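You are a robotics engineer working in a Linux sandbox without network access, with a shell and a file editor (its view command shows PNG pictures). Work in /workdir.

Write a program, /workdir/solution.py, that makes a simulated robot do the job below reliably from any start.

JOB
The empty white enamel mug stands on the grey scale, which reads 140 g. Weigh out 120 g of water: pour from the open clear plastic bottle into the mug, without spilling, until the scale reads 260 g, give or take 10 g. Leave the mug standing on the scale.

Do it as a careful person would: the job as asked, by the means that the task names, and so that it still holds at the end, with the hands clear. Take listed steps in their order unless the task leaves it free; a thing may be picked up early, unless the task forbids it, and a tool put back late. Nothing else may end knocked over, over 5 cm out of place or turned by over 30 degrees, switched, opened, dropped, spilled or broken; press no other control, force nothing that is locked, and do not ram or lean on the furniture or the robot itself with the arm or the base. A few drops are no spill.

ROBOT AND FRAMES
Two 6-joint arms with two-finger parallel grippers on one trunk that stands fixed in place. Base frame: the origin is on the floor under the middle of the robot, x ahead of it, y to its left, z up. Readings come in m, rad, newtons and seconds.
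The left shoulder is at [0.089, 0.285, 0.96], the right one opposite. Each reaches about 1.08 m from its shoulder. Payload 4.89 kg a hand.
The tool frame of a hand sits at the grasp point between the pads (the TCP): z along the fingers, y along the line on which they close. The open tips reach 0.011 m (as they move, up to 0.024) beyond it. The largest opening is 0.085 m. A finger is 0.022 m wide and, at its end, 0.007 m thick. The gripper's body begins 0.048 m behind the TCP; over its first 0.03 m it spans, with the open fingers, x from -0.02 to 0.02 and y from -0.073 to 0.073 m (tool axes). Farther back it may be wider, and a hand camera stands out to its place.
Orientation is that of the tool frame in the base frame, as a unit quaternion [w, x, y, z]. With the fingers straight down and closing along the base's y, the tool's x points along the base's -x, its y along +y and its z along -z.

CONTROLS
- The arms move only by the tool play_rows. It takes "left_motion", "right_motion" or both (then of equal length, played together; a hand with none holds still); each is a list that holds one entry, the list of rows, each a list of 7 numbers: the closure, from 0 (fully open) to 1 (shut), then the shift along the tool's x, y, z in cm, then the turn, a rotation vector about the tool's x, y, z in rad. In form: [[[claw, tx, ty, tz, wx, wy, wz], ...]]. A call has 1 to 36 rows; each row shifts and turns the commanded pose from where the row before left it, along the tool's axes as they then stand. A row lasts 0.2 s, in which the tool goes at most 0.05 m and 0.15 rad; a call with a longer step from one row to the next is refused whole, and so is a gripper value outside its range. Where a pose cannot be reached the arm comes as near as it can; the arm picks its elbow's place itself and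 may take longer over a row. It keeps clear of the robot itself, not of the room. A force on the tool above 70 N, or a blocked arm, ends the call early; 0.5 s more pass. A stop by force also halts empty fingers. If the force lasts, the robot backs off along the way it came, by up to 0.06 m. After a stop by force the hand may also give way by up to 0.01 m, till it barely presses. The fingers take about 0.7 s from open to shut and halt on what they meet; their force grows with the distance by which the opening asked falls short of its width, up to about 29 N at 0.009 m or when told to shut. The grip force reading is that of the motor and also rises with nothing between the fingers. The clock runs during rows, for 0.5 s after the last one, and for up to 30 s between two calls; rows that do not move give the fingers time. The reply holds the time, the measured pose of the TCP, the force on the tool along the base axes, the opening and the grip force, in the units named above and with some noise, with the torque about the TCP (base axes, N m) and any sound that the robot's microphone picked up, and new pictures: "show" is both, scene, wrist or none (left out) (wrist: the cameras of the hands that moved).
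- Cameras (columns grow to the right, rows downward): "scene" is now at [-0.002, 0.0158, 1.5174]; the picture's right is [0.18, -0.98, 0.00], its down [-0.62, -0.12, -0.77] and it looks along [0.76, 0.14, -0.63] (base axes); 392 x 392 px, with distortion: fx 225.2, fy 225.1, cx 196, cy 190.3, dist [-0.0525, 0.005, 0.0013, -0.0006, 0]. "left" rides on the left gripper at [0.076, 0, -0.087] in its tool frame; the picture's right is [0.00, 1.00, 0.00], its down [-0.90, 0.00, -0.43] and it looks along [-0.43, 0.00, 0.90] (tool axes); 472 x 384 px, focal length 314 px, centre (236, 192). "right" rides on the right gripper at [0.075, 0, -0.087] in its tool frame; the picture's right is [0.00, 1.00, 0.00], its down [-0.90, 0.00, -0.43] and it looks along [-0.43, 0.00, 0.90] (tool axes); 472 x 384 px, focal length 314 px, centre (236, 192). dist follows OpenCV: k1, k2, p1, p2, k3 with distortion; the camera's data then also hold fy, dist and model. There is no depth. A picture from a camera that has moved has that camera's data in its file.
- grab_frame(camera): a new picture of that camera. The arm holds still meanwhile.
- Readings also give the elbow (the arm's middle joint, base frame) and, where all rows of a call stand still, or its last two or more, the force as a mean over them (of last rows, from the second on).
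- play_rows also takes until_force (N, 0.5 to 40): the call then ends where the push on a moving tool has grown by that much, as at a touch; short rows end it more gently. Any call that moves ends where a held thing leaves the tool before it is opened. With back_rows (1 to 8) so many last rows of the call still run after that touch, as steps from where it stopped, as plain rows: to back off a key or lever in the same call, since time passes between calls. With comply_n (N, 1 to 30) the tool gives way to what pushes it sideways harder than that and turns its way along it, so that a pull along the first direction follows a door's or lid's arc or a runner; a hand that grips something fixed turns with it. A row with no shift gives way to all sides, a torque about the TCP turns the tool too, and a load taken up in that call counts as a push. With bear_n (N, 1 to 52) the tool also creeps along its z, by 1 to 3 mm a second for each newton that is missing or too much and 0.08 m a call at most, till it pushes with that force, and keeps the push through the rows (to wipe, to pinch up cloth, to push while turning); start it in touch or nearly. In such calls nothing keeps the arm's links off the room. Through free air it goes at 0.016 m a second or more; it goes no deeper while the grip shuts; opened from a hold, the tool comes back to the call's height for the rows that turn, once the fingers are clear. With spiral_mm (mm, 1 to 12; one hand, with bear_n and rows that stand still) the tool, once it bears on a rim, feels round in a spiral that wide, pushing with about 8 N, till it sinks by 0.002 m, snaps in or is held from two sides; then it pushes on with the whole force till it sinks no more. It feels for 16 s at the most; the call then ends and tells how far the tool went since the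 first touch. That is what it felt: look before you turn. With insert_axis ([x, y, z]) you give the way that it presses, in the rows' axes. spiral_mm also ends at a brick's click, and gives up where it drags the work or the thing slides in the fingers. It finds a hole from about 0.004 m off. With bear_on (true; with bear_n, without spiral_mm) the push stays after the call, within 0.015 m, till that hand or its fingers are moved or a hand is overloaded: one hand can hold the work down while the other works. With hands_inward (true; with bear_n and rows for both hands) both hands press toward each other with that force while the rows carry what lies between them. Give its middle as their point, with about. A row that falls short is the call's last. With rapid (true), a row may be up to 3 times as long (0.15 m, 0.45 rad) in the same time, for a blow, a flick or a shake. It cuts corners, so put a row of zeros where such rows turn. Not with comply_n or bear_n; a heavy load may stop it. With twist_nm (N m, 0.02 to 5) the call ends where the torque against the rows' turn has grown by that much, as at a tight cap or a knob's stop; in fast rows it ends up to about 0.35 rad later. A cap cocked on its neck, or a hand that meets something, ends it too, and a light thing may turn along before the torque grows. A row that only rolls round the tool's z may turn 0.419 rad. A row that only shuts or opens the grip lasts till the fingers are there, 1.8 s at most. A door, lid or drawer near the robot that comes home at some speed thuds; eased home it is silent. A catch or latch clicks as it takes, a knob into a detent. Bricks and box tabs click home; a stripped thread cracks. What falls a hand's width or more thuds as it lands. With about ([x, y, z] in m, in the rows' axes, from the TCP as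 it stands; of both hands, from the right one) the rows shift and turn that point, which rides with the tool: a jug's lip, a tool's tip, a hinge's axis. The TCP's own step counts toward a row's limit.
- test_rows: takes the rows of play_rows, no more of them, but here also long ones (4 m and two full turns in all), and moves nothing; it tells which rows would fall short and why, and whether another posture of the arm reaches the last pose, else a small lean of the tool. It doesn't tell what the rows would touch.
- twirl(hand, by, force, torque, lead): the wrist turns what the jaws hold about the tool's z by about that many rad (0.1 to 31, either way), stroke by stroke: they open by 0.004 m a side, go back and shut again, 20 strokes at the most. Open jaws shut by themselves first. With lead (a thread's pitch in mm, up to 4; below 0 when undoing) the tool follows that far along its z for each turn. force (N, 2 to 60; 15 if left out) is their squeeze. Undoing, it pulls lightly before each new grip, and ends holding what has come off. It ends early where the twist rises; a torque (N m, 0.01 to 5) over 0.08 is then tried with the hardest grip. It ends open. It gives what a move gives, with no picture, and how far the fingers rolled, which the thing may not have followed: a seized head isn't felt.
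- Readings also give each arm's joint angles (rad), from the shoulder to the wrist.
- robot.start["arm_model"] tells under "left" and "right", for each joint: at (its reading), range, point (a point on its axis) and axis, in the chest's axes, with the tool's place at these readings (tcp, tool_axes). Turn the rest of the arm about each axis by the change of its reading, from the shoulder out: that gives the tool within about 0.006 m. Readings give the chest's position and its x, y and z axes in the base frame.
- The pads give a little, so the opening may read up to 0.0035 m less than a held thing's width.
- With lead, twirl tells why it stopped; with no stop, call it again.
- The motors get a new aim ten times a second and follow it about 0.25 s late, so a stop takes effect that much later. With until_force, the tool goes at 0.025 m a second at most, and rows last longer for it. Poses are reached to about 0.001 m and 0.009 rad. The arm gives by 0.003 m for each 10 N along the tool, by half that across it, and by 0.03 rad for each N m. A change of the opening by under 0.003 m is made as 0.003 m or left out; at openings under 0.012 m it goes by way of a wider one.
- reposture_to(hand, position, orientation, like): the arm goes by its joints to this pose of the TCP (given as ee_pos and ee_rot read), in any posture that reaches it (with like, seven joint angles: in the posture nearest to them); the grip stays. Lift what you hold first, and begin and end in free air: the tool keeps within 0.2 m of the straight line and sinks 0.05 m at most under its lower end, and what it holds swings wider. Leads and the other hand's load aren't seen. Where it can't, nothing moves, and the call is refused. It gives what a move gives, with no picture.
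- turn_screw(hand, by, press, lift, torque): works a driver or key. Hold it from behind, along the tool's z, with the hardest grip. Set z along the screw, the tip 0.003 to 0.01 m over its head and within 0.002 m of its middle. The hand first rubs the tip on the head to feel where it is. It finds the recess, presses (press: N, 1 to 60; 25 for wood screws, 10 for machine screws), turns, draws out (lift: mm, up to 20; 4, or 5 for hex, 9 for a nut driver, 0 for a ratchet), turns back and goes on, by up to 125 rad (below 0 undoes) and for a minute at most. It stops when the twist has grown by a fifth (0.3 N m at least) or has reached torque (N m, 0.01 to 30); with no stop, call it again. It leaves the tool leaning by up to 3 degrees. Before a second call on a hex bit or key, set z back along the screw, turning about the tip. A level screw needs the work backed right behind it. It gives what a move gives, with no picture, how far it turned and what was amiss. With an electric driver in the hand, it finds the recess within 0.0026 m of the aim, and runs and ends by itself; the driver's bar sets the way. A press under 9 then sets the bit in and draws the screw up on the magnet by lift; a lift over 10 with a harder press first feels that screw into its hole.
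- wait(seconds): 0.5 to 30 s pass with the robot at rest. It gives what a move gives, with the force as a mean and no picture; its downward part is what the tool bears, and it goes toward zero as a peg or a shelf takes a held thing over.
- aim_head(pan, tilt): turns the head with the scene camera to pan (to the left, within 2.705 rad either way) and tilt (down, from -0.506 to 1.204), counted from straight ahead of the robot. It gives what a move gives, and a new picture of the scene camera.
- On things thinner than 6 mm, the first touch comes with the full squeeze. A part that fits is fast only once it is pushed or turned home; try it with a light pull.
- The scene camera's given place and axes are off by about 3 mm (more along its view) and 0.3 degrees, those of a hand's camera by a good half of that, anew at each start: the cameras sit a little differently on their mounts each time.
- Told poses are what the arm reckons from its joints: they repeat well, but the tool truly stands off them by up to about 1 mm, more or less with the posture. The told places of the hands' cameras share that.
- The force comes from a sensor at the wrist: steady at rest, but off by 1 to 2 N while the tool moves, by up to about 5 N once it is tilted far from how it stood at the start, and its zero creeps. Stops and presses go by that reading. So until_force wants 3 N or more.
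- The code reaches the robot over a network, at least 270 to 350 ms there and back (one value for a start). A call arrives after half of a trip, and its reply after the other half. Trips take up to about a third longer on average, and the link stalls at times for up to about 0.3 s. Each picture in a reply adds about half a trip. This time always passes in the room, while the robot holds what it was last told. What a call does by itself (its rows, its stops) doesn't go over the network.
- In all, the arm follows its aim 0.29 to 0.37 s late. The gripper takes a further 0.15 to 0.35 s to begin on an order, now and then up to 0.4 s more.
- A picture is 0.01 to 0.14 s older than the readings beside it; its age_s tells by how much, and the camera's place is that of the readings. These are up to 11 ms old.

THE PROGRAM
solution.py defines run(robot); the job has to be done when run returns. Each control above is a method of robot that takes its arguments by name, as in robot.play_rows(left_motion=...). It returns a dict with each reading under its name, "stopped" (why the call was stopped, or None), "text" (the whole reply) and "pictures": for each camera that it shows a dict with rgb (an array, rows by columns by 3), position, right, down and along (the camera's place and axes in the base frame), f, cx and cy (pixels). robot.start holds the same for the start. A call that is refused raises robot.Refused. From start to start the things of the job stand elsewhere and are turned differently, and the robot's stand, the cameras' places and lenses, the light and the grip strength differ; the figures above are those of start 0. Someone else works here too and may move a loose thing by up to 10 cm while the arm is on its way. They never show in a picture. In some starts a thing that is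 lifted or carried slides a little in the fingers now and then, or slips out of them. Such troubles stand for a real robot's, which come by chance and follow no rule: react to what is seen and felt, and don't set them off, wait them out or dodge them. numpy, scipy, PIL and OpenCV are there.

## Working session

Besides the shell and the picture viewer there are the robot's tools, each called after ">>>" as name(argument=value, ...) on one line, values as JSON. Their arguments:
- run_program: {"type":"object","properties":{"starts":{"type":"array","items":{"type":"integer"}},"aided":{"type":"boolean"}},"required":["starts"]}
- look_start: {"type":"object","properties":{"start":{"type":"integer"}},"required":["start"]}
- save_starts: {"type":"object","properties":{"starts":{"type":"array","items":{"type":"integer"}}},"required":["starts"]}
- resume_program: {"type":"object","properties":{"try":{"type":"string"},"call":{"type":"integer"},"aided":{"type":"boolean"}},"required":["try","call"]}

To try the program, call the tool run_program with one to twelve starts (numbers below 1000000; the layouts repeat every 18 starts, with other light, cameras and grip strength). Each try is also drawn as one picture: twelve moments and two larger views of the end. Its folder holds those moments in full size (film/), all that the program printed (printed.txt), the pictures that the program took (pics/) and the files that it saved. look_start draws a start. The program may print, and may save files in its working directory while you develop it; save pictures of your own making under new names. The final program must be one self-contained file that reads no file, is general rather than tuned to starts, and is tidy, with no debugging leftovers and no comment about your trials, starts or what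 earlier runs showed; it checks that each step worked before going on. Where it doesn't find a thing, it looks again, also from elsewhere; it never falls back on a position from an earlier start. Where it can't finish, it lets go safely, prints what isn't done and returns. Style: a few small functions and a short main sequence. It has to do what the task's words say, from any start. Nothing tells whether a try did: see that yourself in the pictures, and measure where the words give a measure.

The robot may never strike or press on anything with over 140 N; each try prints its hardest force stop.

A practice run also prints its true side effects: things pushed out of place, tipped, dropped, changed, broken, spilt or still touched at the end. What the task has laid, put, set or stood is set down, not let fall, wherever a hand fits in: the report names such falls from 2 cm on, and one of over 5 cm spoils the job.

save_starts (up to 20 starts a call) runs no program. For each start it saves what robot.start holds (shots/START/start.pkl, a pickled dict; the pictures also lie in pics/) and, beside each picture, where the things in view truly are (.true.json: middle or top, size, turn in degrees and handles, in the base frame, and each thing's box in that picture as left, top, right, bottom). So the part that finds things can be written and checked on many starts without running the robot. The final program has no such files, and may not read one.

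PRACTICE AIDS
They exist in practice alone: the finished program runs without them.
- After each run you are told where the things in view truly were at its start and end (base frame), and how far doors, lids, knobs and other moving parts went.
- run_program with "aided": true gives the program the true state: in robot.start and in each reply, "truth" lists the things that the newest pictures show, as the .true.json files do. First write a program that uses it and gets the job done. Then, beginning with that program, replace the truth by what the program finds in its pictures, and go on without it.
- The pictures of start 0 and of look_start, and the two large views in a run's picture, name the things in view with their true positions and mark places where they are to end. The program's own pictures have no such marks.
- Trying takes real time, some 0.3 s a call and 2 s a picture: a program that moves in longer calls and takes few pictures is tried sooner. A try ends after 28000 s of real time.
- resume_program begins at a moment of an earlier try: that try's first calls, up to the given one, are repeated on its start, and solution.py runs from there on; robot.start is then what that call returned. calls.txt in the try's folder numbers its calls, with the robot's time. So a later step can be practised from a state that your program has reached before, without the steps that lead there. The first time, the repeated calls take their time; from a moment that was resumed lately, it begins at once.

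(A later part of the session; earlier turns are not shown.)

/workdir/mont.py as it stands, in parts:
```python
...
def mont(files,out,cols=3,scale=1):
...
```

```bash
cd /workdir && ls runs/016_start3336 runs/016_start3336/film && ls runs/016_start3336/pics | tail -8 && cat mont.py && cat solution.py
```

```text
runs/016_start3336:
calls.txt
film
film.png
pics
printed.txt
solution.py

runs/016_start3336/film:
00_0s.png
01_12s.png
02_25s.png
03_36s.png
04_47s.png
05_59s.png
06_75s.png
07_86s.png
08_97s.png
09_112s.png
10_124s.png
11_132s.png
109_left.json
109_left.png
112_left.json
112_left.png
121_right.json
121_right.png
122_left.json
122_left.png
import sys,cv2,numpy as np
def mont(files,out,cols=3,scale=1):
    ims=[cv2.imread(f) if isinstance(f,str) else f for f in files]
    h=max(i.shape[0] for i in ims);w=max(i.shape[1] for i in ims)
    rows=(len(ims)+cols-1)//cols
    M=np.zeros((rows*h,cols*w,3),np.uint8)
    for k,i in enumerate(ims):
        M[k//cols*h:k//cols*h+i.shape[0],k%cols*w:k%cols*w+i.shape[1]]=i
    if scale!=1: M=cv2.resize(M,None,fx=scale,fy=scale,interpolation=cv2.INTER_CUBIC)
    cv2.imwrite(out,M)
if __name__=='__main__':
    mont(sys.argv[4:],sys.argv[1],int(sys.argv[2]),float(sys.argv[3]))
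"""Weigh out water: pour from the bottle into the mug until the scale reads the target.

The left hand takes the bottle from the side and rolls it about its lip. The right
hand's camera watches the scale's display, the mug's blue rim and the bottle's yellow
neck ring. Lengths are in metres, tilts in degrees, weights in grams.
"""
from itertools import cycle

import cv2
import numpy as np
from scipy.ndimage import map_coordinates
from scipy.optimize import minimize
from scipy.spatial.transform import Rotation

EMPTY, TARGET, TOLERANCE = 140, 260, 10
ENOUGH = TARGET - TOLERANCE + 3    # a settled reading under this is topped up

# Sizes of the things.
RIM_RADIUS, RIM_OVER_SCALE, RIM_OVER_BENCH = 0.0432, 0.079, 0.097
RING_RADIUS, RING_OVER_BENCH = 0.0158, 0.199
MOUTH_RADIUS, MOUTH_OVER_RING = 0.011, 0.014

# The grasp from the side.
HEADING = -0.25               # direction of the fingers, in rad from straight ahead
RING_OVER_GRASP = 0.112
HOVER, LIFT = 0.042, 0.045    # heights of the hand over the grasp, to see the ring and to carry
MAX_SLIDE = 0.02              # a bottle that has shifted farther in the fingers is taken anew
SIDE_POSTURE = [0.0, 0.1, 0.0, 2.4, 1.0, -1.57, 0.0]

# The lip's way as the bottle tilts: tilt, distance short of the mug's middle, height over its rim.
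LIP_PATH = np.array([(0, 0.120, 0.160), (15, 0.090, 0.158), (30, 0.060, 0.142), (45, 0.030, 0.112),
                     (55, 0.012, 0.085), (67, 0.010, 0.050), (76, 0.010, 0.031), (85, 0.010, 0.023)])
DRY_TILT, MAX_TILT = 60.0, 98.0

# Places for the right camera while pouring, and what it aims at, from the middle of the rim.
WATCH_PLACES = [(-0.15, -0.07, 0.22), (-0.20, -0.05, 0.21), (-0.14, -0.11, 0.23)]
WATCH_TARGET = (-0.025, 0.015, 0.005)

# The display's type, 0 to 9 and g. Each character is a square of GLYPH_STEP, with ink from . (none) to 9 (full).
GLYPH_SHEET = """
.........................................................................................................................
..1467741.....15672.....1357642....1566642.......16762..376677676....257753..15766676662..2567753....1467741.............
.169889961...379983....168889983..379889973......59992..4998878861..48999993.17999999982.379767984..279889971............
.3883.2794..4876883....598312696.16973.3796.....389982..4972..1....189523797..122111597115972..697115972.3895............
.5961..596..4523883...15751..49711563...596....1787882..4971.......4971...21........683.17951..49711795...597...256521662
1795...4971.1..2883..........4971.......596....5933882..5961121....695.............5961.16961..596.1884...4882.4998787993
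1794...4882....3883.........2795.....124773...386.2882..588889861.178536764.......3882...278523773.1785...488327971.28983
1794...3882....3883........27972....268862...1782.3982..698767996..788788995.....1695.....3898984..16973.268833994...5983
1794...3882....3893.......37973.....1578852..494..3982.14541..598317873115981....3982....278524784..38998788834982...3883
1794...4872....3883......37862.........159612872.13883........2894.796...3883...16961...1795...4872..2566447824982...2883
1695...4971....3893.....48851.....11....387359988889987.......2785.695...2884...2893....2893...3884.......38714982...3883
15861..596.....3883....2785......2774...4873467767899752564...3883.5971..3882...4982....2894...3883.353...596.3884...5883
.288513883..12148951211688411222117973126961......3882.17984237971.2885116971...6971....17962..5972.598435884.16972138883
..5899985...599999999517999999984.379988874.......3992..279999973...48988983...17961.....389877984..279999851..3799875882
...35653....365555555415555555642..1356642........2562...1366641.....256652....14641......1457642....146752.....1353.2882
...............................................................................................................1.....3872
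..............................................................................................................17871..696.
...............................................................................................................389878872.
................................................................................................................136653...
.........................................................................................................................
"""
GLYPH_STEP, GLYPH_WIDTH, MARGIN = 0.001016, 11, 2
GLYPHS = np.hsplit(np.float32([list(row) for row in GLYPH_SHEET.replace(".", "0").split()]) / 9, 11)

UP = np.array([0.0, 0.0, 1.0])
CAMERA_PLACE = np.array([0.075, 0.0, -0.087])
CAMERA_AXES = Rotation.from_matrix([[0, -0.902, -0.432], [1, 0, 0], [0, -0.432, 0.902]])


class Unfinished(Exception):
    """A step of the job could not be done."""


# ---------------------------------------------------------------- geometry

def unit(vector):
    return np.asarray(vector, float) / np.linalg.norm(vector)


def level(heading):
    return np.array([np.cos(heading), np.sin(heading), 0.0])


def level_distance(point, other):
    return np.linalg.norm(point[:2] - other[:2])


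def side_grip(tilt=0.0, heading=HEADING):
    """Tool turn with level fingers and the camera on top, rolled to the right by tilt."""
    ahead = level(heading)
    upright = Rotation.from_matrix(np.c_[UP, np.cross(ahead, UP), ahead])
    return upright * Rotation.from_rotvec([0, 0, np.radians(tilt)])


def camera_pose(eye, target):
    """Tool pose that has the hand's camera at eye, looking down and ahead at target."""
    along = unit(np.subtract(target, eye))
    right = unit(np.cross(UP, along))
    turn = Rotation.from_matrix(np.c_[right, np.cross(along, right), along]) * CAMERA_AXES.inv()
    return eye - turn.apply(CAMERA_PLACE), turn


def circle(centre, axis, radius, count=72):
    first = unit(np.cross(axis, [0.0, 1.0, 0.0]))
    angles = np.linspace(0, 2 * np.pi, count, endpoint=False)[:, None]
    return centre + radius * (np.cos(angles) * first + np.sin(angles) * np.cross(axis, first))


def ray(picture, column, row):
    return (picture["along"] + (column + 0.5 - picture["cx"]) / picture["f"] * picture["right"]
            + (row + 0.5 - picture["cy"]) / picture["f"] * picture["down"])


def sample(image, picture, points, outside=0.0):
    """Values that an image made from the picture has at points of the base frame."""
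    offsets = points - picture["position"]
    zoom = picture["f"] / np.maximum(offsets @ picture["along"], 1e-3)
    rows = picture["cy"] - 0.5 + zoom * (offsets @ picture["down"])
    columns = picture["cx"] - 0.5 + zoom * (offsets @ picture["right"])
    return map_coordinates(image, [rows, columns], order=1, cval=outside)


def level_grid(centre, heading, step, rows, columns):
    """Points of a level plane, laid out like a picture from above whose top lies toward heading."""
    down, right = np.meshgrid(np.arange(rows) - (rows - 1) / 2, np.arange(columns) - (columns - 1) / 2, indexing="ij")
    return centre - step * (down[..., None] * level(heading) + right[..., None] * level(heading + np.pi / 2))


def climb(score, guess, step):
    """The nearest maximum of score."""
    simplex = np.vstack([guess, guess + step * np.eye(len(guess))])
    return minimize(lambda x: -score(x), guess, method="Nelder-Mead",
                    options={"initial_simplex": simplex, "xatol": 1e-4, "fatol": 1.0}).x


# ---------------------------------------------------------------- seeing the mug and the bottle

def colours(picture):
    return cv2.split(cv2.GaussianBlur(picture["rgb"].astype(np.float32), (0, 0), 0.7))


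def blue_lines(picture):
    """From 0 to 1: how much each pixel looks like a thin blue line on grey or white."""
    red, green, blue = colours(picture)
    blueness = (blue - (red + green) / 2) / ((red + green + blue) / 3 + 30)
    lines = cv2.morphologyEx(blueness, cv2.MORPH_TOPHAT, np.ones((9, 9)))
    return np.tanh(lines / 0.1) * (blueness - lines > -0.3)


def yellow_lines(picture):
    """By how many grey levels each pixel is more yellow than its surroundings; pale tints do not count."""
    red, green, blue = colours(picture)
    yellowness = np.maximum(np.minimum(red, green) - blue - 0.15 * np.maximum(red, green), 0)
    return cv2.morphologyEx(yellowness, cv2.MORPH_TOPHAT, np.ones((31, 31)), borderValue=0)


def rim_seen(lines, picture, rim):
    """The share of a circle of the rim's size that shows blue, less the like share just inside it."""
    on, inside = (np.mean(sample(lines, picture, circle(rim, UP, radius)) > 0.25)
                  for radius in (RIM_RADIUS, 0.8 * RIM_RADIUS))
    return on - inside


def find_rim(picture, height, spread):
    """Middle of the mug's rim, which lies within spread of that height, or None."""
    lines, eye = blue_lines(picture), picture["position"]
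    depth = eye[2] - height
    grid = level_grid(eye - picture["along"] * depth / picture["along"][2], 0.0, 0.001, 560, 560)
    view = sample(lines, picture, grid)
    best, guess = -np.inf, None
    for radius in np.arange(*(1000 * RIM_RADIUS * depth / (depth + np.array([spread, -spread])))):
        reach = np.arange(-int(radius) - 8, int(radius) + 9)
        off = np.hypot(*np.meshgrid(reach, reach)) - radius
        kernel = (np.exp(-(off / 1.5) ** 2) - np.exp(-((np.abs(off) - 5) / 1.5) ** 2) / 2) / radius
        _, peak, _, (column, row) = cv2.minMaxLoc(cv2.filter2D(view, -1, kernel))
        if peak > best:
            best, guess = peak, eye + (grid[row, column] - eye) * 1000 * RIM_RADIUS / radius
    rim = climb(lambda centre: sample(lines, picture, circle(centre, UP, RIM_RADIUS)).mean(), guess, 0.001)
    return rim if rim_seen(lines, picture, rim) > 0.5 else None


def find_upright_ring(picture, height):
    """Middle of the neck ring of the upright bottle, seen from about its own height, or None."""
    yellow = yellow_lines(picture)
    count, labels = cv2.connectedComponents(cv2.dilate(np.uint8(yellow > 18), np.ones((3, 7))))
    found = []
    for label in range(1, count):
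        blob = yellow * (labels == label)
        strength = blob.max()
        rows, columns = np.nonzero(blob > 0.42 * strength)
        width = np.ptp(columns) + 1
        if width < 11 or np.ptp(rows) > 0.6 * width or columns.min() == 0 or columns.max() == blob.shape[1] - 1:
            continue
        row = np.average(rows, weights=blob[rows, columns])
        left, right = ray(picture, columns.min() - 0.5, row), ray(picture, columns.max() + 0.5, row)
        left, right = left / np.linalg.norm(left[:2]), right / np.linalg.norm(right[:2])
        middle = (left + right) / np.linalg.norm((left + right)[:2])
        ring = picture["position"] + middle * 2 * RING_RADIUS / np.linalg.norm((left - right)[:2])
        if abs(ring[2] - height) < 0.025:
            found.append((strength, ring))
    return max(found, key=lambda entry: entry[0])[1] if found else None


def find_held_ring(picture, pose, guess):
    """The neck ring's middle in the frame of the tool that holds the bottle, or None."""
    position, turn = pose
    yellow = cv2.GaussianBlur(np.minimum(yellow_lines(picture), 50), (0, 0), 1.2)
    shape = turn.apply(circle(np.zeros(3), unit(guess), 0.95 * RING_RADIUS, 36))
    steps = np.arange(-0.035, 0.0351, 0.001)
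    places = np.array([guess + (along, 0, ahead) for along in steps for ahead in steps])
    values = sample(yellow, picture, position + turn.apply(places)[:, None] + shape)
    best = np.argmax(values.mean(axis=1) * (1 - 6 * np.linalg.norm(places - guess, axis=1)))
    return places[best] if np.mean(values[best] > 10) > 0.35 else None


# ---------------------------------------------------------------- reading the scale

def lettering(grams, blur=0.6):
    """The ink that the display shows for a weight of three digits."""
    gap = np.zeros((len(GLYPHS[0]), 6), np.float32)
    text = np.hstack([GLYPHS[int(digit)] for digit in f"{grams:03d}"] + [gap, GLYPHS[10]])
    return cv2.GaussianBlur(np.pad(text, MARGIN), (0, 0), blur)


def ink(picture, grid):
    """How much darker than its surroundings each point of the grid is, from 0 to 1."""
    grey = sample(picture["rgb"].mean(axis=2, dtype=np.float32), picture, grid, outside=128.0)
    paper = cv2.morphologyEx(cv2.GaussianBlur(grey, (0, 0), 0.6), cv2.MORPH_CLOSE, np.ones((7, 7)))
    return 1 - grey / (paper + 1)


def match(image, template):
    _, score, _, corner = cv2.minMaxLoc(cv2.matchTemplate(image, template, cv2.TM_CCOEFF_NORMED))
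    return score, corner


def find_display(picture, rim, expected):
    """Middle and heading of the lettering on the scale under the mug, or None."""
    text, found = lettering(expected), []
    for heading in np.radians(np.arange(0, 360, 6)):
        grid = level_grid(rim - UP * RIM_OVER_SCALE - 0.1 * level(heading), heading, GLYPH_STEP, 170, 220)
        score, (column, row) = match(ink(picture, grid), text)
        found.append((score, grid[row + text.shape[0] // 2, column + text.shape[1] // 2], heading))
    score, centre, heading = max(found, key=lambda entry: entry[0])
    return (centre, heading) if score > 0.55 else None


def straighten(patch, text):
    """The part of the patch that shows the text, warped to lie on it."""
    _, (column, row) = match(patch, text)
    _, warp = cv2.findTransformECC(text, patch, np.float32([[1, 0, column], [0, 1, row]]), cv2.MOTION_AFFINE,
                                   (cv2.TERM_CRITERIA_COUNT | cv2.TERM_CRITERIA_EPS, 40, 1e-4), None, 3)
    return cv2.warpAffine(patch, warp, text.shape[::-1], flags=cv2.INTER_CUBIC | cv2.WARP_INVERSE_MAP)


def read_digit(text, place):
    """The digit at that place of a straightened text, and whether it is beyond doubt."""
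    left = MARGIN + GLYPH_WIDTH * place
    cell = text[MARGIN:-MARGIN, left:left + GLYPH_WIDTH]
    misfits = [1 - max(match(cv2.GaussianBlur(np.pad(glyph, 1), (0, 0), blur), cell)[0] for blur in (0.3, 0.7, 1.1))
               for glyph in GLYPHS[:10]]
    best, second = np.sort(misfits)[:2]
    return int(np.argmin(misfits)), best < 0.15 and second > 1.3 * best and cell.max() > 0.25


def read_display(picture, display, expected):
    """The weight on the display, or None where it is not clearly legible."""
    patch = ink(picture, level_grid(*display, GLYPH_STEP, 50, 80))
    for _ in range(3):
        try:
            text = straighten(patch, lettering(expected))
        except cv2.error:
            return None
        digits, sure = zip(*(read_digit(text, place) for place in range(3)))
        grams = 100 * digits[0] + 10 * digits[1] + digits[2]
        if grams == expected:
            return grams if all(sure) else None
        expected = grams
    return None


# ---------------------------------------------------------------- moving

class Arm:
    def __init__(self, robot, side):
        self.robot, self.side, self.state, self.closure = robot, side, robot.start, 0.0

    def reading(self, name):
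        return self.state[f"{self.side}_{name}"]

    def pose(self):
        return np.array(self.reading("ee_pos")), Rotation.from_quat(np.roll(self.reading("ee_rot"), -1))

    def look(self):
        return self.robot.grab_frame(camera=self.side)["pictures"][self.side]

    def lift_force(self):
        self.state = self.robot.wait(seconds=0.6)
        return self.reading("mean force")[2]

    def play(self, rows, **options):
        """Plays rows of any number, and tells whether they ran without a stop."""
        for first in range(0, len(rows), 36):
            motion = {f"{self.side}_motion": [np.array(rows[first:first + 36], float).tolist()]}
            self.state = self.robot.play_rows(**motion, show="none", **options)
            if self.state["stopped"]:
                return False
        return True

    def grip(self, closure):
        self.closure = closure
        self.play([[closure, 0, 0, 0, 0, 0, 0]])

    def follow(self, poses, origin=None, **options):
        """Goes through the poses, one a row, and tells whether it arrived."""
        position, turn = origin or self.pose()
        rows = []
        for next_position, next_turn in poses:
            shift = 100 * turn.inv().apply(next_position - position)
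            rows.append([self.closure, *shift, *(turn.inv() * next_turn).as_rotvec()])
            position, turn = next_position, next_turn
        return self.play(rows, **options) and np.linalg.norm(self.pose()[0] - position) < 0.008

    def move(self, goal, goal_turn=None, speed=0.15, **options):
        position, turn = self.pose()
        spin = np.zeros(3) if goal_turn is None else (turn.inv() * goal_turn).as_rotvec()
        seconds = max(np.linalg.norm(goal - position) / speed, np.linalg.norm(spin) / 0.45)
        return self.follow([(position + share * (goal - position), turn * Rotation.from_rotvec(share * spin))
                            for share in eased(seconds)], **options)

    def back_off(self, distance):
        position, turn = self.pose()
        self.move(position - turn.apply([0, 0, distance]), speed=0.1)

    def reposture(self, goal, turn, like):
        try:
            self.state = self.robot.reposture_to(
                hand=self.side, position=goal, orientation=np.roll(turn.as_quat(), 1).tolist(), like=like)
        except self.robot.Refused:
            return False
        return not self.state["stopped"]


def eased(seconds):
    """Shares of a way, one a row, that start and end gently."""
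    count = int(seconds / 0.2) + 2
    return (1 - np.cos(np.pi * np.arange(1, count + 1) / count)) / 2


# ---------------------------------------------------------------- the scale, watched by the right hand

class Scale:
    def __init__(self, arm):
        self.arm, self.grams, self.places = arm, EMPTY, cycle(WATCH_PLACES)
        self.rim = self.display = self.picture = None

    def find(self):
        """Looks over the bench for the mug, then from close by."""
        for x, y in ((0.70, -0.20), (0.68, -0.40), (0.74, -0.05), (0.55, -0.20)):
            self.arm.move(*camera_pose(np.array([x, y, 1.15]), [x + 0.18, y, 0.75]))
            self.rim = find_rim(self.arm.look(), 0.80, 0.10)
            if self.rim is not None and self.watch():
                return
        raise Unfinished("the mug and the scale's display were not found")

    def watch(self):
        """Moves the camera on to a place where it can measure the rim and read the display; tells whether it can."""
        for _ in WATCH_PLACES:
            aim = self.rim
            self.arm.move(*camera_pose(aim + next(self.places), aim + WATCH_TARGET))
            picture = self.arm.look()
            rim = find_rim(picture, aim[2], 0.025)
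            if rim is not None:
                self.rim, self.display = rim, find_display(picture, rim, self.grams)
                if np.linalg.norm(rim - aim) < 0.03 and self.in_view():
                    return True
        return False

    def in_view(self):
        """Takes a new picture, and tells whether it shows the weight and the mug in its place."""
        for _ in range(0 if self.display is None else 2):
            self.picture = self.arm.look()
            grams = read_display(self.picture, self.display, self.grams)
            if grams is not None:
                self.grams = grams
                return rim_seen(blue_lines(self.picture), self.picture, self.rim) > 0.35
        return False

    def weigh(self):
        if not (self.in_view() or self.watch()):
            raise Unfinished("the mug and the scale's display can no longer be seen")
        return self.grams


# ---------------------------------------------------------------- the bottle, handled by the left hand

class Bottle:
    def __init__(self, arm, bench):
        self.arm, self.ring_height = arm, bench + RING_OVER_BENCH
        self.home = None        # where its neck ring stood at first
        self.held = None        # its neck ring in the tool's frame
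        self.unloaded = None    # the upward force reading without its weight
        self.rim = None         # the rim that it is poured over
        self.tilt = 0.0

    def ring_ahead(self):
        return find_upright_ring(self.arm.look(), self.arm.pose()[0][2] + RING_OVER_GRASP - HOVER)

    def hover(self, ring, gap):
        """Hand position from which the camera sees the ring, with the bottle gap ahead of the grasp point."""
        return np.r_[ring[:2], self.ring_height - RING_OVER_GRASP + HOVER] - gap * level(HEADING)

    def turn_hand_level(self):
        for place in ([0.52, 0.25, 1.00], [0.50, 0.35, 1.08], [0.58, 0.30, 1.15]):
            if self.arm.reposture(place, side_grip(), SIDE_POSTURE):
                return
        raise Unfinished("the left hand could not be turned for a grasp from the side")

    def search(self):
        """Scans the bench from its front, with the camera level with the neck ring."""
        for y, heading in ((0.25, -0.1), (0.25, -0.55), (0.30, 0.35), (0.12, -0.2), (0.42, -0.2)):
            self.arm.move(self.hover([0.52, y], 0.0), side_grip(heading=heading))
            ring = self.ring_ahead()
            if ring is not None:
                return ring
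        raise Unfinished("no upright bottle was found")

    def approach(self):
        """Brings the open fingers round the bottle in stages, with a new look after each."""
        gaps, stage, ring = (0.22, 0.16, 0.11, 0.06, 0.0), 0, None
        for _ in range(25):
            ring = self.search() if ring is None else ring
            arrived = self.arm.move(self.hover(ring, gaps[stage]), side_grip(), speed=0.1 if stage else 0.15)
            aim, ring = ring, self.ring_ahead()
            if ring is None or not arrived or level_distance(ring, aim) > 0.006 + gaps[stage] ** 2:
                self.arm.back_off(max(0.0, 0.15 - gaps[stage]))
                stage = 0
            elif gaps[stage] > 0:
                stage += 1
            else:
                return ring
        raise Unfinished("the bottle could not be reached")

    def grasp(self):
        ring = self.approach()
        self.held, self.tilt = np.array([RING_OVER_GRASP, 0.0, 0.0]), 0.0
        if self.arm.move(ring - UP * RING_OVER_GRASP, side_grip(), speed=0.08):
            self.unloaded = self.arm.lift_force()
            self.arm.grip(1.0)
        if self.in_hand() and self.home is None:
            self.home, self.ring_height = ring, ring[2]

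    def in_hand(self):
        return self.arm.closure > 0 and 0.048 < self.arm.reading("opening") < 0.072

    def weight_felt(self):
        return self.arm.lift_force() < self.unloaded - 1.2

    def has_slid(self):
        """Whether the ring has sunk into the view of the hand's own camera; if so, notes how low it sits."""
        ring, position = self.ring_ahead(), self.arm.pose()[0]
        if ring is None or level_distance(ring, position) > 0.04:
            return False
        self.held[0] = ring[2] - position[2]
        return True

    def waypoints(self, place):
        """Points of the bench a short stretch apart, from under the hand to under a place."""
        start = self.arm.pose()[0]
        return np.linspace(start[:2], place[:2], int(level_distance(start, place) / 0.12) + 2)

    def carry(self, point):
        """Takes the upright bottle over a point, its foot clear of the bench; tells whether it got there."""
        goal = np.r_[point, self.ring_height + LIFT - self.held[0]]
        return self.arm.move(goal, side_grip(), speed=0.07) and self.in_hand()

    def pour_pose(self, tilt):
        short, height = (np.interp(tilt, LIP_PATH[:, 0], LIP_PATH[:, column]) for column in (1, 2))
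        lip = self.held + MOUTH_OVER_RING * unit(self.held) + (0, MOUTH_RADIUS, 0)
        turn = side_grip(tilt)
        return self.rim + short * level(HEADING + np.pi / 2) + height * UP - turn.apply(lip), turn

    def tip(self, tilt, rate=20.0):
        """Rolls the bottle along the lip's path, a slight change in a single row; tells whether it got there."""
        change = tilt - self.tilt
        if abs(change) <= 3:
            arrived = self.arm.follow([self.pour_pose(tilt)], origin=self.pour_pose(self.tilt))
        else:
            tilts = self.tilt + change * eased(abs(change) / rate)
            arrived = self.arm.follow([self.pour_pose(between) for between in tilts])
        self.tilt = tilt if arrived else np.degrees((side_grip().inv() * self.arm.pose()[1]).magnitude())
        return arrived and self.in_hand()

    def track(self, picture):
        """Keeps the lip in place if the bottle shifts in the fingers, and tells whether it still sits well."""
        held = find_held_ring(picture, self.arm.pose(), self.held)
        if held is None:
            return False
        sits_well = np.linalg.norm(held - (RING_OVER_GRASP, 0, 0)) < MAX_SLIDE
        if np.linalg.norm(held - self.held) > 0.005 and (sits_well or self.tilt <= DRY_TILT):
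            self.held = held
            return self.arm.move(*self.pour_pose(self.tilt), speed=0.02) and sits_well
        return sits_well

    def carry_home(self):
        """Rights the bottle and takes it back to where the bench is known to be clear, making up for slides."""
        for tilt in (DRY_TILT, 0.0):
            if self.tilt > tilt:
                self.tip(tilt)
        if self.in_hand() and level_distance(self.arm.pose()[0], self.home) > 0.025:
            for point in self.waypoints(self.home):
                self.has_slid()
                if not self.carry(point):
                    break

    def lower(self):
        """Sinks till the bench has stopped the hand twice at the same height."""
        floor, last = np.r_[self.arm.pose()[0][:2], self.ring_height - RING_OVER_GRASP - 0.02], np.inf
        for _ in range(6):
            self.arm.move(floor, speed=0.05, until_force=5)
            if last - self.arm.pose()[0][2] < 0.002:
                return
            last = self.arm.pose()[0][2]

    def put_back(self):
        self.carry_home()
        if self.in_hand():
            self.lower()
        self.arm.grip(0.0)
        self.arm.back_off(0.10)
        self.arm.move(self.hover(self.arm.pose()[0], 0.05), side_grip())

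    def is_home(self):
        ring = self.ring_ahead()
        return ring is not None and level_distance(ring, self.home) < 0.04


# ---------------------------------------------------------------- the job

def bring_to_mug(bottle, scale):
    """Lifts the bottle and carries it over in stretches; tells whether grip and mug stayed as they were."""
    bottle.rim = scale.rim
    return all(bottle.carry(point) and not bottle.has_slid() and bottle.weight_felt() and scale.in_view()
               for point in bottle.waypoints(bottle.pour_pose(0.0)[0]))


def tilt_step(tilt, missing, gained):
    """Degrees to tilt further, given the grams still missing and those gained in the last step.

    The water runs over the lip as over a weir, so the last gain tells how much is still to run at this tilt.
    """
    grams_per_degree = np.interp(tilt, (55, 64, 70, 76, 82), (1, 3, 6, 14, 22))
    still_to_run = 7.5 * max(gained, 0) ** (2 / 3) - gained
    wanted = min(1.4 * missing, missing + 10, 42)
    return float(np.clip(0.5 * (wanted - still_to_run) / grams_per_degree, 0.0, 3.0))


def pour(bottle, scale):
    """Tilts step by step until the weight is there, or until the camera no longer vouches for the pour."""
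    tilt, before = DRY_TILT, scale.grams
    for _ in range(120):
        if tilt > MAX_TILT or not bottle.tip(tilt) or not scale.in_view():
            return
        gained, before = scale.grams - before, scale.grams
        on_its_way = min(0.7 * gained, 5)
        if scale.grams + on_its_way >= TARGET - 2 or not bottle.track(scale.picture):
            return
        tilt += tilt_step(tilt, TARGET - scale.grams, gained)


def weigh_out(bottle, scale):
    """Takes the bottle, pours what is missing and stands it back, anew if anything came between."""
    for attempt in range(12):
        if attempt > 1:
            scale.watch()
        bottle.grasp()
        try:
            if bottle.in_hand() and scale.weigh() < ENOUGH and bring_to_mug(bottle, scale):
                pour(bottle, scale)
        finally:
            bottle.put_back()
        if scale.weigh() >= ENOUGH and bottle.is_home():
            return
    raise Unfinished(f"the scale reads only {scale.grams} g" if scale.grams < ENOUGH
                     else "the bottle is not back in its place")


def run(robot):
    try:
        scale = Scale(Arm(robot, "right"))
        scale.find()
        bottle = Bottle(Arm(robot, "left"), scale.rim[2] - RIM_OVER_BENCH)
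        bottle.turn_hand_level()
        weigh_out(bottle, scale)
        scale.arm.back_off(0.1)
        if scale.grams > TARGET + TOLERANCE:
            raise Unfinished(f"the mug got too much water, the scale reads {scale.grams} g")
        print(f"Done: the scale reads {scale.grams} g.")
    except (Unfinished, robot.Refused) as problem:
        print("Not done:", problem)
```

```bash
cd /workdir && for d in runs/015_start3114 runs/015_start3262 runs/016_start3447; do echo == $d; cat $d/printed.txt; head -c 600 $d/calls.txt; echo; wc -l $d/calls.txt; done
```

```text
== runs/015_start3114
Done: the scale reads 263 g.
1 2.9 s play_rows
2 3.2 s grab_frame
3 6.4 s play_rows
4 6.7 s grab_frame
5 7.8 s grab_frame
6 12.3 s reposture_to
7 14.7 s play_rows
8 15.0 s grab_frame
9 18.3 s play_rows
10 18.6 s grab_frame
11 20.6 s play_rows
12 21.1 s grab_frame
13 23.0 s play_rows
14 23.3 s grab_frame
15 25.3 s play_rows
16 25.6 s grab_frame
17 27.5 s play_rows
18 27.9 s grab_frame
19 29.8 s play_rows
20 31.3 s wait
21 33.8 s play_rows
22 34.1 s grab_frame
23 37.0 s play_rows
24 37.3 s grab_frame
25 39.2 s play_rows
26 40.5 s play_rows
27 42.1 s play_rows
28 44.6 s play_rows
29 46.2 s play_rows
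30 46.5 s grab_frame
31 4
132 runs/015_start3114/calls.txt
== runs/015_start3262
Done: the scale reads 257 g.
1 2.5 s play_rows
2 2.9 s grab_frame
3 6.2 s play_rows
4 6.6 s grab_frame
5 7.8 s grab_frame
6 12.5 s reposture_to
7 15.0 s play_rows
8 15.4 s grab_frame
9 18.3 s play_rows
10 18.7 s grab_frame
11 20.9 s play_rows
12 21.3 s grab_frame
13 23.4 s play_rows
14 23.8 s grab_frame
15 25.8 s play_rows
16 26.2 s grab_frame
17 28.2 s play_rows
18 28.6 s grab_frame
19 30.6 s play_rows
20 32.1 s wait
21 34.6 s play_rows
22 35.1 s grab_frame
23 38.1 s play_rows
24 38.5 s grab_frame
25 40.2 s wait
26 40.7 s grab_frame
27 43.9 s play_rows
28 44.4 s grab_frame
29 46.0 s wait
30 46.4 s grab_frame
31 49.6 s pl
144 runs/015_start3262/calls.txt
== runs/016_start3447
Done: the scale reads 260 g.
1 2.4 s play_rows
2 2.8 s grab_frame
3 5.8 s play_rows
4 6.1 s grab_frame
5 7.2 s grab_frame
6 11.6 s reposture_to
7 13.9 s play_rows
8 14.3 s grab_frame
9 16.2 s play_rows
10 16.5 s grab_frame
11 18.6 s play_rows
12 18.9 s grab_frame
13 20.8 s play_rows
14 21.2 s grab_frame
15 23.1 s play_rows
16 23.4 s grab_frame
17 25.3 s play_rows
18 25.6 s grab_frame
19 27.5 s play_rows
20 28.9 s wait
21 31.0 s play_rows
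22 31.4 s grab_frame
23 33.5 s play_rows
24 33.8 s grab_frame
25 35.4 s wait
26 35.8 s grab_frame
27 38.4 s play_rows
28 38.8 s grab_frame
29 40.4 s wait
30 40.7 s grab_frame
31 43.4 s pl
114 runs/016_start3447/calls.txt
```

```bash
cd /workdir && cat > chk_end.py <<'E'
import glob,cv2,numpy as np,sys
from mont import mont
for run in ('015','016'):
    ims=[]
    for d in sorted(glob.glob(f'runs/{run}_start*')):
        f=sorted(glob.glob(d+'/pics/*_right.png'))[-1]
        im=cv2.imread(f)
        cv2.putText(im,d.split('start')[1],(5,22),0,0.7,(0,0,255),2)
        ims.append(im)
    mont(ims,f'v/end_{run}.png',3,1)
E
python3 chk_end.py; for d in runs/015_start3114 runs/015_start3262 runs/016_start3447; do echo == $d; awk '{printf "%s:%s:%s ",$1,$2,substr($4,1,1)}' $d/calls.txt; echo; ls $d/pics/*.png | xargs -n1 basename | tr '\n' ' '; echo; done
```

```text
== runs/015_start3114
1:2.9:p 2:3.2:g 3:6.4:p 4:6.7:g 5:7.8:g 6:12.3:r 7:14.7:p 8:15.0:g 9:18.3:p 10:18.6:g 11:20.6:p 12:21.1:g 13:23.0:p 14:23.3:g 15:25.3:p 16:25.6:g 17:27.5:p 18:27.9:g 19:29.8:p 20:31.3:w 21:33.8:p 22:34.1:g 23:37.0:p 24:37.3:g 25:39.2:p 26:40.5:p 27:42.1:p 28:44.6:p 29:46.2:p 30:46.5:g 31:49.8:p 32:50.1:g 33:53.3:p 34:53.6:g 35:55.8:p 36:56.1:g 37:58.0:p 38:58.3:g 39:60.5:p 40:60.8:g 41:62.8:p 42:63.0:g 43:65.0:p 44:66.5:w 45:68.8:p 46:69.1:g 47:71.3:p 48:71.6:g 49:73.1:w 50:73.5:g 51:76.2:p 52:76.5:g 53:78.1:w 54:78.6:g 55:81.3:p 56:81.7:g 57:83.2:w 58:83.5:g 59:86.3:p 60:86.6:g 61:88.2:w 62:88.5:g 63:91.2:p 64:91.5:g 65:93.1:w 66:93.4:g 67:97.9:p 68:98.3:g 69:99.6:p 70:99.9:g 71:101.4:p 72:101.7:g 73:103.1:p 74:103.4:g 75:104.8:p 76:105.1:g 77:106.5:p 78:106.8:g 79:108.3:p 80:108.6:g 81:110.0:p 82:110.3:g 83:111.7:p 84:112.0:g 85:113.3:p 86:113.7:g 87:115.0:p 88:115.3:g 89:116.8:p 90:117.1:g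 91:118.5:p 92:118.8:g 93:120.2:p 94:120.5:g 95:122.0:p 96:122.4:g 97:123.8:p 98:124.0:g 99:125.5:p 100:125.8:g 101:127.2:p 102:127.4:g 103:128.9:p 104:129.2:g 105:130.6:p 106:130.9:g 107:132.3:p 108:132.7:g 109:134.0:p 110:134.4:g 111:135.8:p 112:136.1:g 113:138.9:p 114:143.3:p 115:143.6:g 116:145.1:p 117:145.4:g 118:148.2:p 119:148.5:g 120:151.2:p 121:151.5:g 122:154.2:p 123:154.5:g 124:157.3:p 125:160.4:p 126:161.8:p 127:163.6:p 128:166.0:p 129:167.8:p 130:168.1:g 131:168.6:g 132:171.1:p 
000_left.png 000_right.png 000_scene.png 002_right.png 005_right.png 006_right.png 010_left.png 013_left.png 015_left.png 017_left.png 020_left.png 022_left.png 027_right.png 030_left.png 037_right.png 040_left.png 042_left.png 045_left.png 047_left.png 049_left.png 052_left.png 057_right.png 059_left.png 062_right.png 064_left.png 067_right.png 069_left.png 072_right.png 074_left.png 076_right.png 079_left.png 081_right.png 084_right.png 086_right.png 088_right.png 091_right.png 093_right.png 095_right.png 097_right.png 100_right.png 102_right.png 104_right.png 107_right.png 109_right.png 111_right.png 113_right.png 116_right.png 118_right.png 120_right.png 122_right.png 125_right.png 127_right.png 129_right.png 131_right.png 134_right.png 138_left.png 140_left.png 142_left.png 145_left.png 147_left.png 155_right.png 156_left.png 
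== runs/015_start3262
1:2.5:p 2:2.9:g 3:6.2:p 4:6.6:g 5:7.8:g 6:12.5:r 7:15.0:p 8:15.4:g 9:18.3:p 10:18.7:g 11:20.9:p 12:21.3:g 13:23.4:p 14:23.8:g 15:25.8:p 16:26.2:g 17:28.2:p 18:28.6:g 19:30.6:p 20:32.1:w 21:34.6:p 22:35.1:g 23:38.1:p 24:38.5:g 25:40.2:w 26:40.7:g 27:43.9:p 28:44.4:g 29:46.0:w 30:46.4:g 31:49.6:p 32:50.1:g 33:51.9:w 34:52.2:g 35:56.9:p 36:57.4:g 37:59.8:p 38:61.0:p 39:61.4:g 40:62.8:p 41:67.4:p 42:67.8:g 43:69.5:p 44:69.9:g 45:73.2:p 46:73.6:g 47:76.8:p 48:80.1:p 49:81.5:p 50:83.4:p 51:85.8:p 52:87.4:p 53:87.8:g 54:91.3:p 55:91.7:g 56:94.7:p 57:95.1:g 58:97.0:p 59:97.4:g 60:99.4:p 61:100.0:g 62:102.0:p 63:102.5:g 64:104.6:p 65:105.0:g 66:107.1:p 67:108.5:w 68:111.0:p 69:111.5:g 70:113.8:p 71:114.1:g 72:115.8:w 73:116.2:g 74:119.4:p 75:119.8:g 76:121.5:w 77:122.0:g 78:125.2:p 79:125.6:g 80:127.2:w 81:127.7:g 82:132.3:p 83:132.6:g 84:134.7:p 85:135.9:p 86:136.3:g 87:137.8:p 88:138.2:g 89:139.6:p 90:139.9:g 91:141.4:p 92:141.8:g 93:143.2:p 94:143.6:g 95:145.0:p 96:145.4:g 97:146.9:p 98:147.3:g 99:148.9:p 100:149.2:g 101:150.8:p 102:151.2:g 103:152.7:p 104:153.1:g 105:154.5:p 106:154.9:g 107:156.4:p 108:156.8:g 109:158.3:p 110:158.8:g 111:160.2:p 112:160.6:g 113:162.1:p 114:162.4:g 115:163.9:p 116:164.3:g 117:165.8:p 118:166.2:g 119:167.6:p 120:168.0:g 121:169.5:p 122:169.9:g 123:171.4:p 124:171.8:g 125:173.3:p 126:173.7:g 127:176.4:p 128:180.9:p 129:181.2:g 130:182.9:p 131:183.3:g 132:185.9:p 133:186.3:g 134:188.9:p 135:189.3:g 136:191.9:p 137:194.4:p 138:195.9:p 139:197.6:p 140:200.0:p 141:201.6:p 142:202.0:g 143:202.7:g 144:205.2:p 
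000_left.png 000_right.png 000_scene.png 002_right.png 005_right.png 006_right.png 010_left.png 013_left.png 015_left.png 018_left.png 020_left.png 022_left.png 028_right.png 030_left.png 033_right.png 035_left.png 038_right.png 040_left.png 043_right.png 046_right.png 049_right.png 053_left.png 056_left.png 059_left.png 068_right.png 071_left.png 073_left.png 076_left.png 078_left.png 080_left.png 083_left.png 088_right.png 090_left.png 093_right.png 095_left.png 097_right.png 100_left.png 102_right.png 105_right.png 108_right.png 110_right.png 113_right.png 115_right.png 117_right.png 119_right.png 121_right.png 124_right.png 126_right.png 128_right.png 130_right.png 133_right.png 135_right.png 137_right.png 139_right.png 141_right.png 144_right.png 146_right.png 148_right.png 150_right.png 152_right.png 156_left.png 158_left.png 161_left.png 163_left.png 171_right.png 172_left.png 
== runs/016_start3447
1:2.4:p 2:2.8:g 3:5.8:p 4:6.1:g 5:7.2:g 6:11.6:r 7:13.9:p 8:14.3:g 9:16.2:p 10:16.5:g 11:18.6:p 12:18.9:g 13:20.8:p 14:21.2:g 15:23.1:p 16:23.4:g 17:25.3:p 18:25.6:g 19:27.5:p 20:28.9:w 21:31.0:p 22:31.4:g 23:33.5:p 24:33.8:g 25:35.4:w 26:35.8:g 27:38.4:p 28:38.8:g 29:40.4:w 30:40.7:g 31:43.4:p 32:43.8:g 33:45.4:w 34:45.8:g 35:48.4:p 36:48.8:g 37:50.4:w 38:50.8:g 39:53.5:p 40:53.8:g 41:55.4:w 42:55.8:g 43:60.3:p 44:60.6:g 45:62.4:p 46:63.5:p 47:63.9:g 48:65.6:p 49:66.7:p 50:67.1:g 51:68.5:p 52:68.8:g 53:70.2:p 54:70.5:g 55:71.8:p 56:72.2:g 57:73.6:p 58:74.0:g 59:75.3:p 60:75.6:g 61:77.0:p 62:77.3:g 63:78.6:p 64:79.0:g 65:80.4:p 66:80.7:g 67:82.1:p 68:82.4:g 69:83.8:p 70:84.1:g 71:85.4:p 72:85.8:g 73:87.1:p 74:87.4:g 75:88.7:p 76:89.1:g 77:90.4:p 78:90.8:g 79:92.2:p 80:92.6:g 81:94.0:p 82:94.3:g 83:95.6:p 84:96.0:g 85:97.3:p 86:97.7:g 87:99.0:p 88:99.3:g 89:100.7:p 90:101.0:g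 91:102.3:p 92:102.7:g 93:104.0:p 94:104.4:g 95:107.1:p 96:111.4:p 97:111.7:g 98:113.2:p 99:113.5:g 100:116.4:p 101:116.8:g 102:119.8:p 103:120.2:g 104:123.1:p 105:123.4:g 106:126.3:p 107:129.3:p 108:130.6:p 109:132.3:p 110:134.4:p 111:135.9:p 112:136.3:g 113:136.8:g 114:139.1:p 
000_left.png 000_right.png 000_scene.png 002_right.png 005_right.png 006_right.png 010_left.png 012_left.png 015_left.png 017_left.png 019_left.png 022_left.png 027_right.png 029_left.png 031_right.png 034_left.png 036_right.png 038_left.png 041_right.png 043_left.png 046_right.png 048_left.png 050_right.png 053_right.png 057_right.png 060_right.png 063_right.png 065_right.png 067_right.png 070_right.png 072_right.png 074_right.png 077_right.png 079_right.png 081_right.png 084_right.png 086_right.png 088_right.png 090_right.png 093_right.png 095_right.png 097_right.png 100_right.png 102_right.png 104_right.png 107_right.png 109_right.png 111_right.png 115_left.png 118_left.png 120_left.png 123_left.png 125_left.png 134_right.png 135_left.png 
```

View /workdir/v/end_015.png

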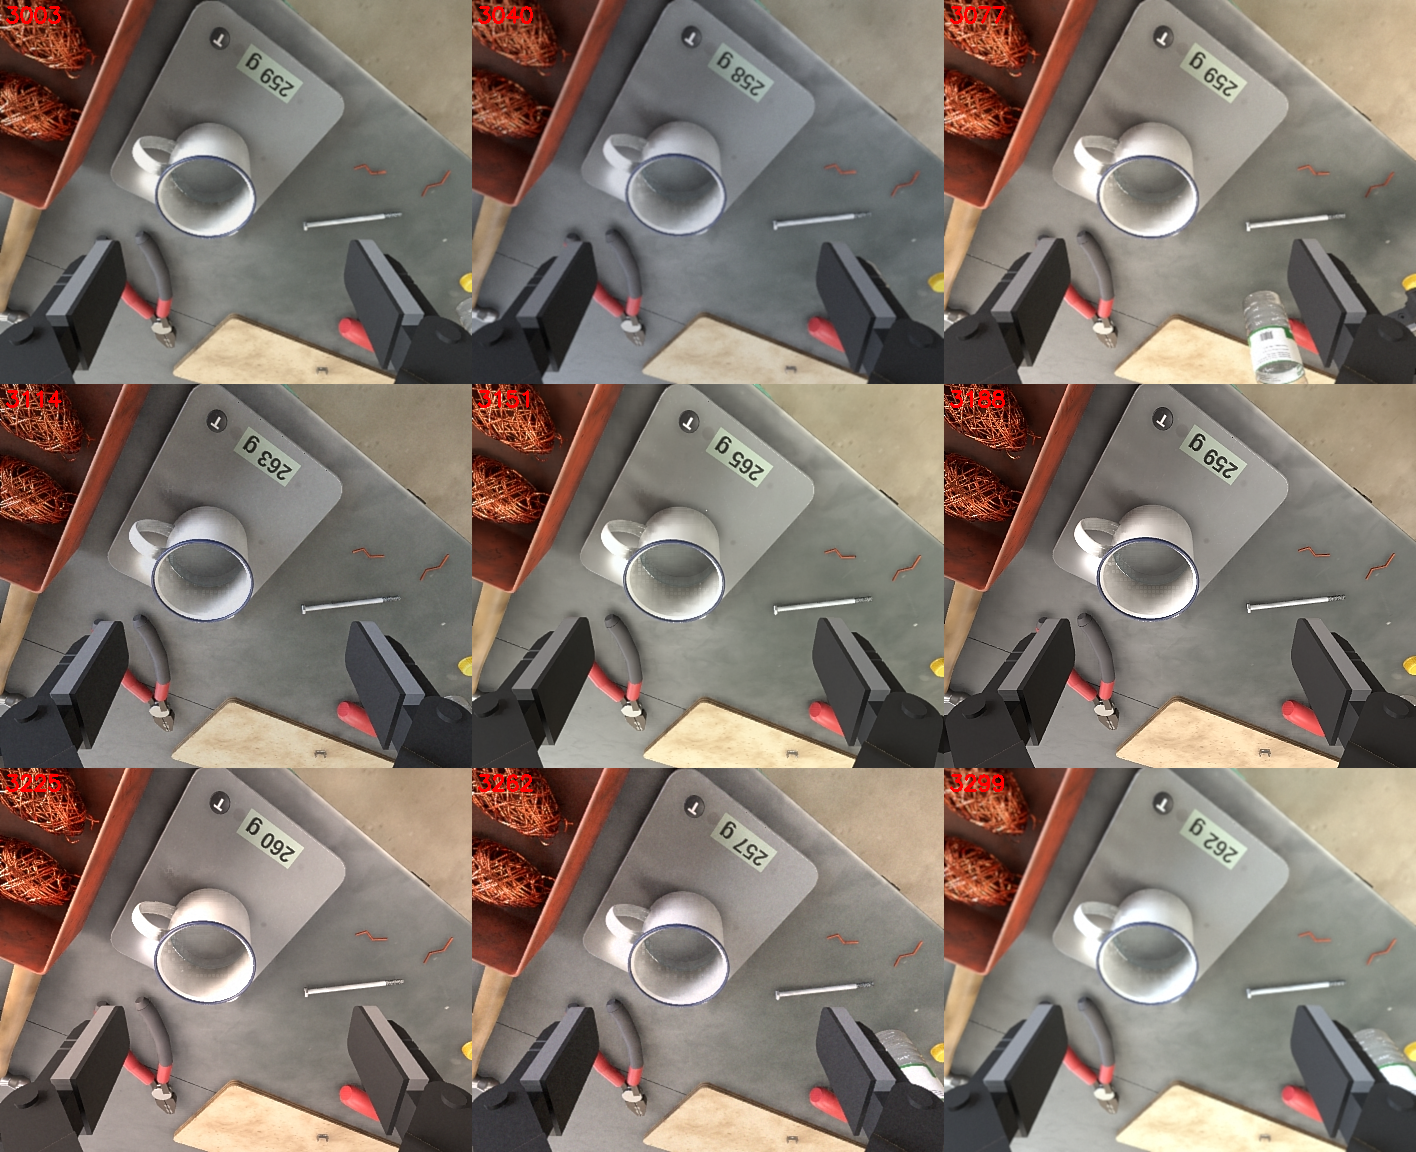

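View /workdir/v/end_016.png

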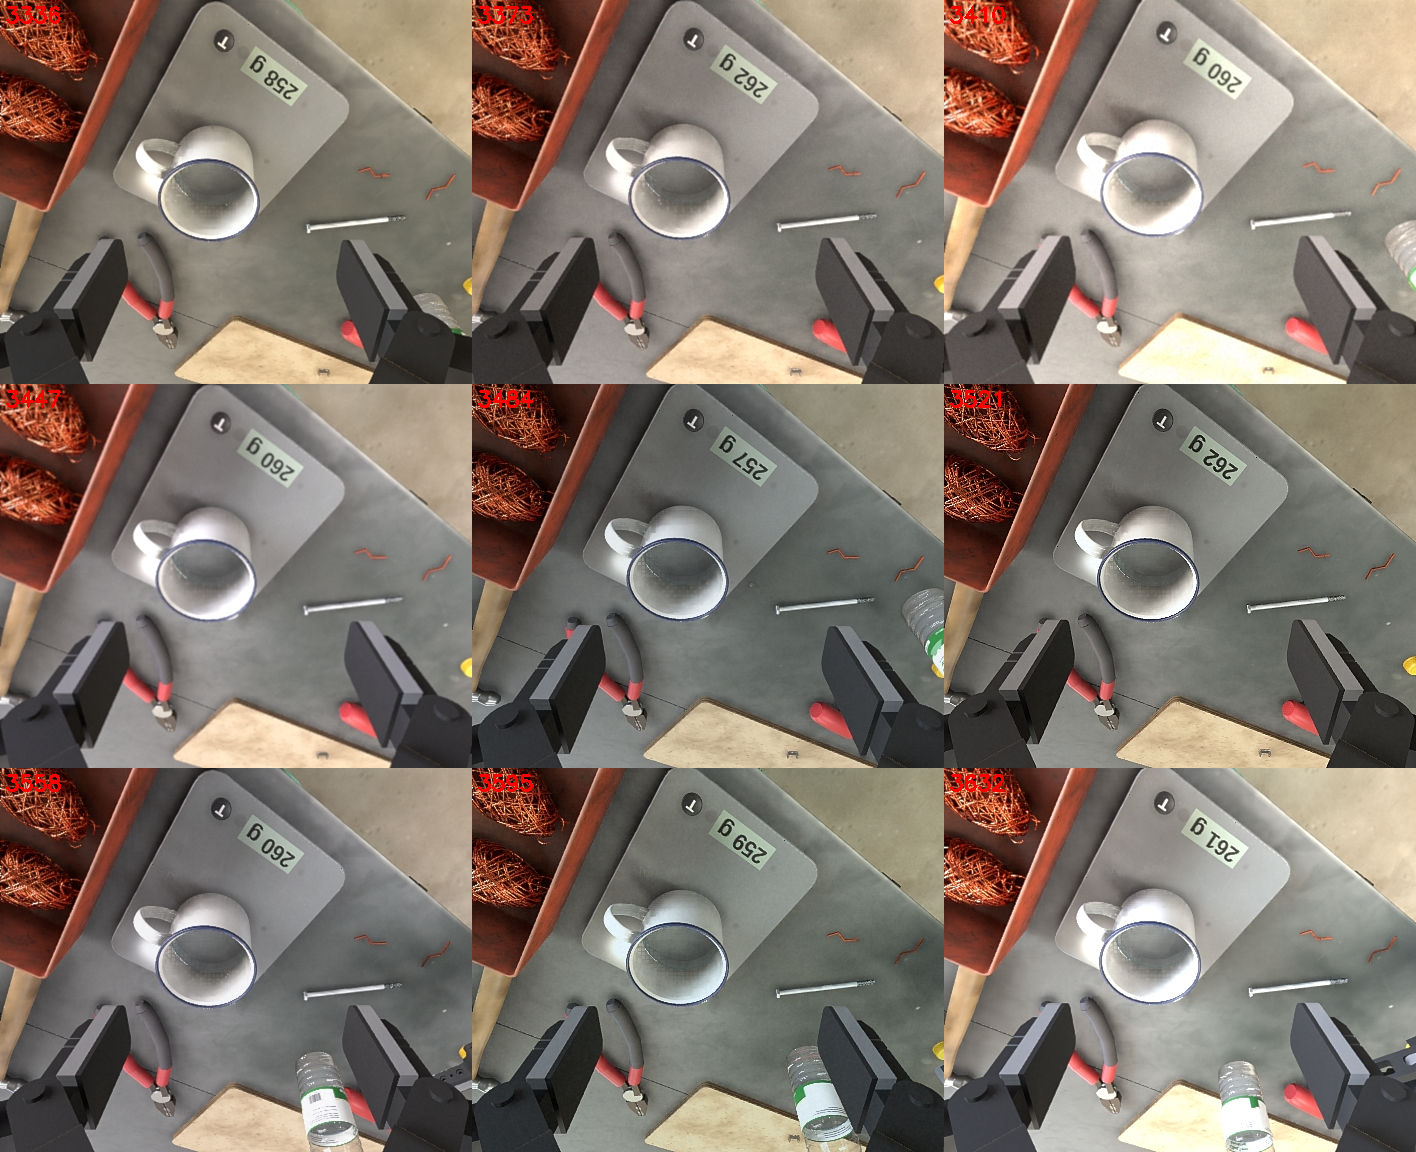

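```bash
cd /workdir && cat > chk_slip.py <<'E'
import cv2,json,numpy as np
from mont import mont
import solution as S
from scipy.spatial.transform import Rotation
def lab(d,n):
    im=cv2.imread(f'runs/{d}/pics/{n}.png'); cv2.putText(im,d[-4:]+' '+n,(5,22),0,0.7,(0,0,255),2); return im
mont([lab('015_start3114',n) for n in('022_left','030_left','059_left')]+[lab('015_start3262',n) for n in('043_right','046_right','049_right','053_left','102_right','105_right')],'v/slips.png',3,1)
print(open('runs/015_start3114/pics/030_left.json').read())
E
python3 chk_slip.py; sed -n 20,50p runs/015_start3262/calls.txt
```

```text
{"position": [0.8035, 0.4184, 0.9152], "right": [-0.2465, -0.9692, 0.004], "down": [-0.416, 0.102, -0.9036], "along": [0.8753, -0.2244, -0.4282], "f": 314.4, "cx": 236.0, "cy": 192.0, "age_s": 0.028}
20 32.1 s wait
21 34.6 s play_rows
22 35.1 s grab_frame
23 38.1 s play_rows
24 38.5 s grab_frame
25 40.2 s wait
26 40.7 s grab_frame
27 43.9 s play_rows
28 44.4 s grab_frame
29 46.0 s wait
30 46.4 s grab_frame
31 49.6 s play_rows
32 50.1 s grab_frame
33 51.9 s wait
34 52.2 s grab_frame
35 56.9 s play_rows
36 57.4 s grab_frame
37 59.8 s play_rows
38 61.0 s play_rows
39 61.4 s grab_frame
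40 62.8 s play_rows
41 67.4 s play_rows
42 67.8 s grab_frame
43 69.5 s play_rows
44 69.9 s grab_frame
45 73.2 s play_rows
46 73.6 s grab_frame
47 76.8 s play_rows
48 80.1 s play_rows
49 81.5 s play_rows
50 83.4 s play_rows
```

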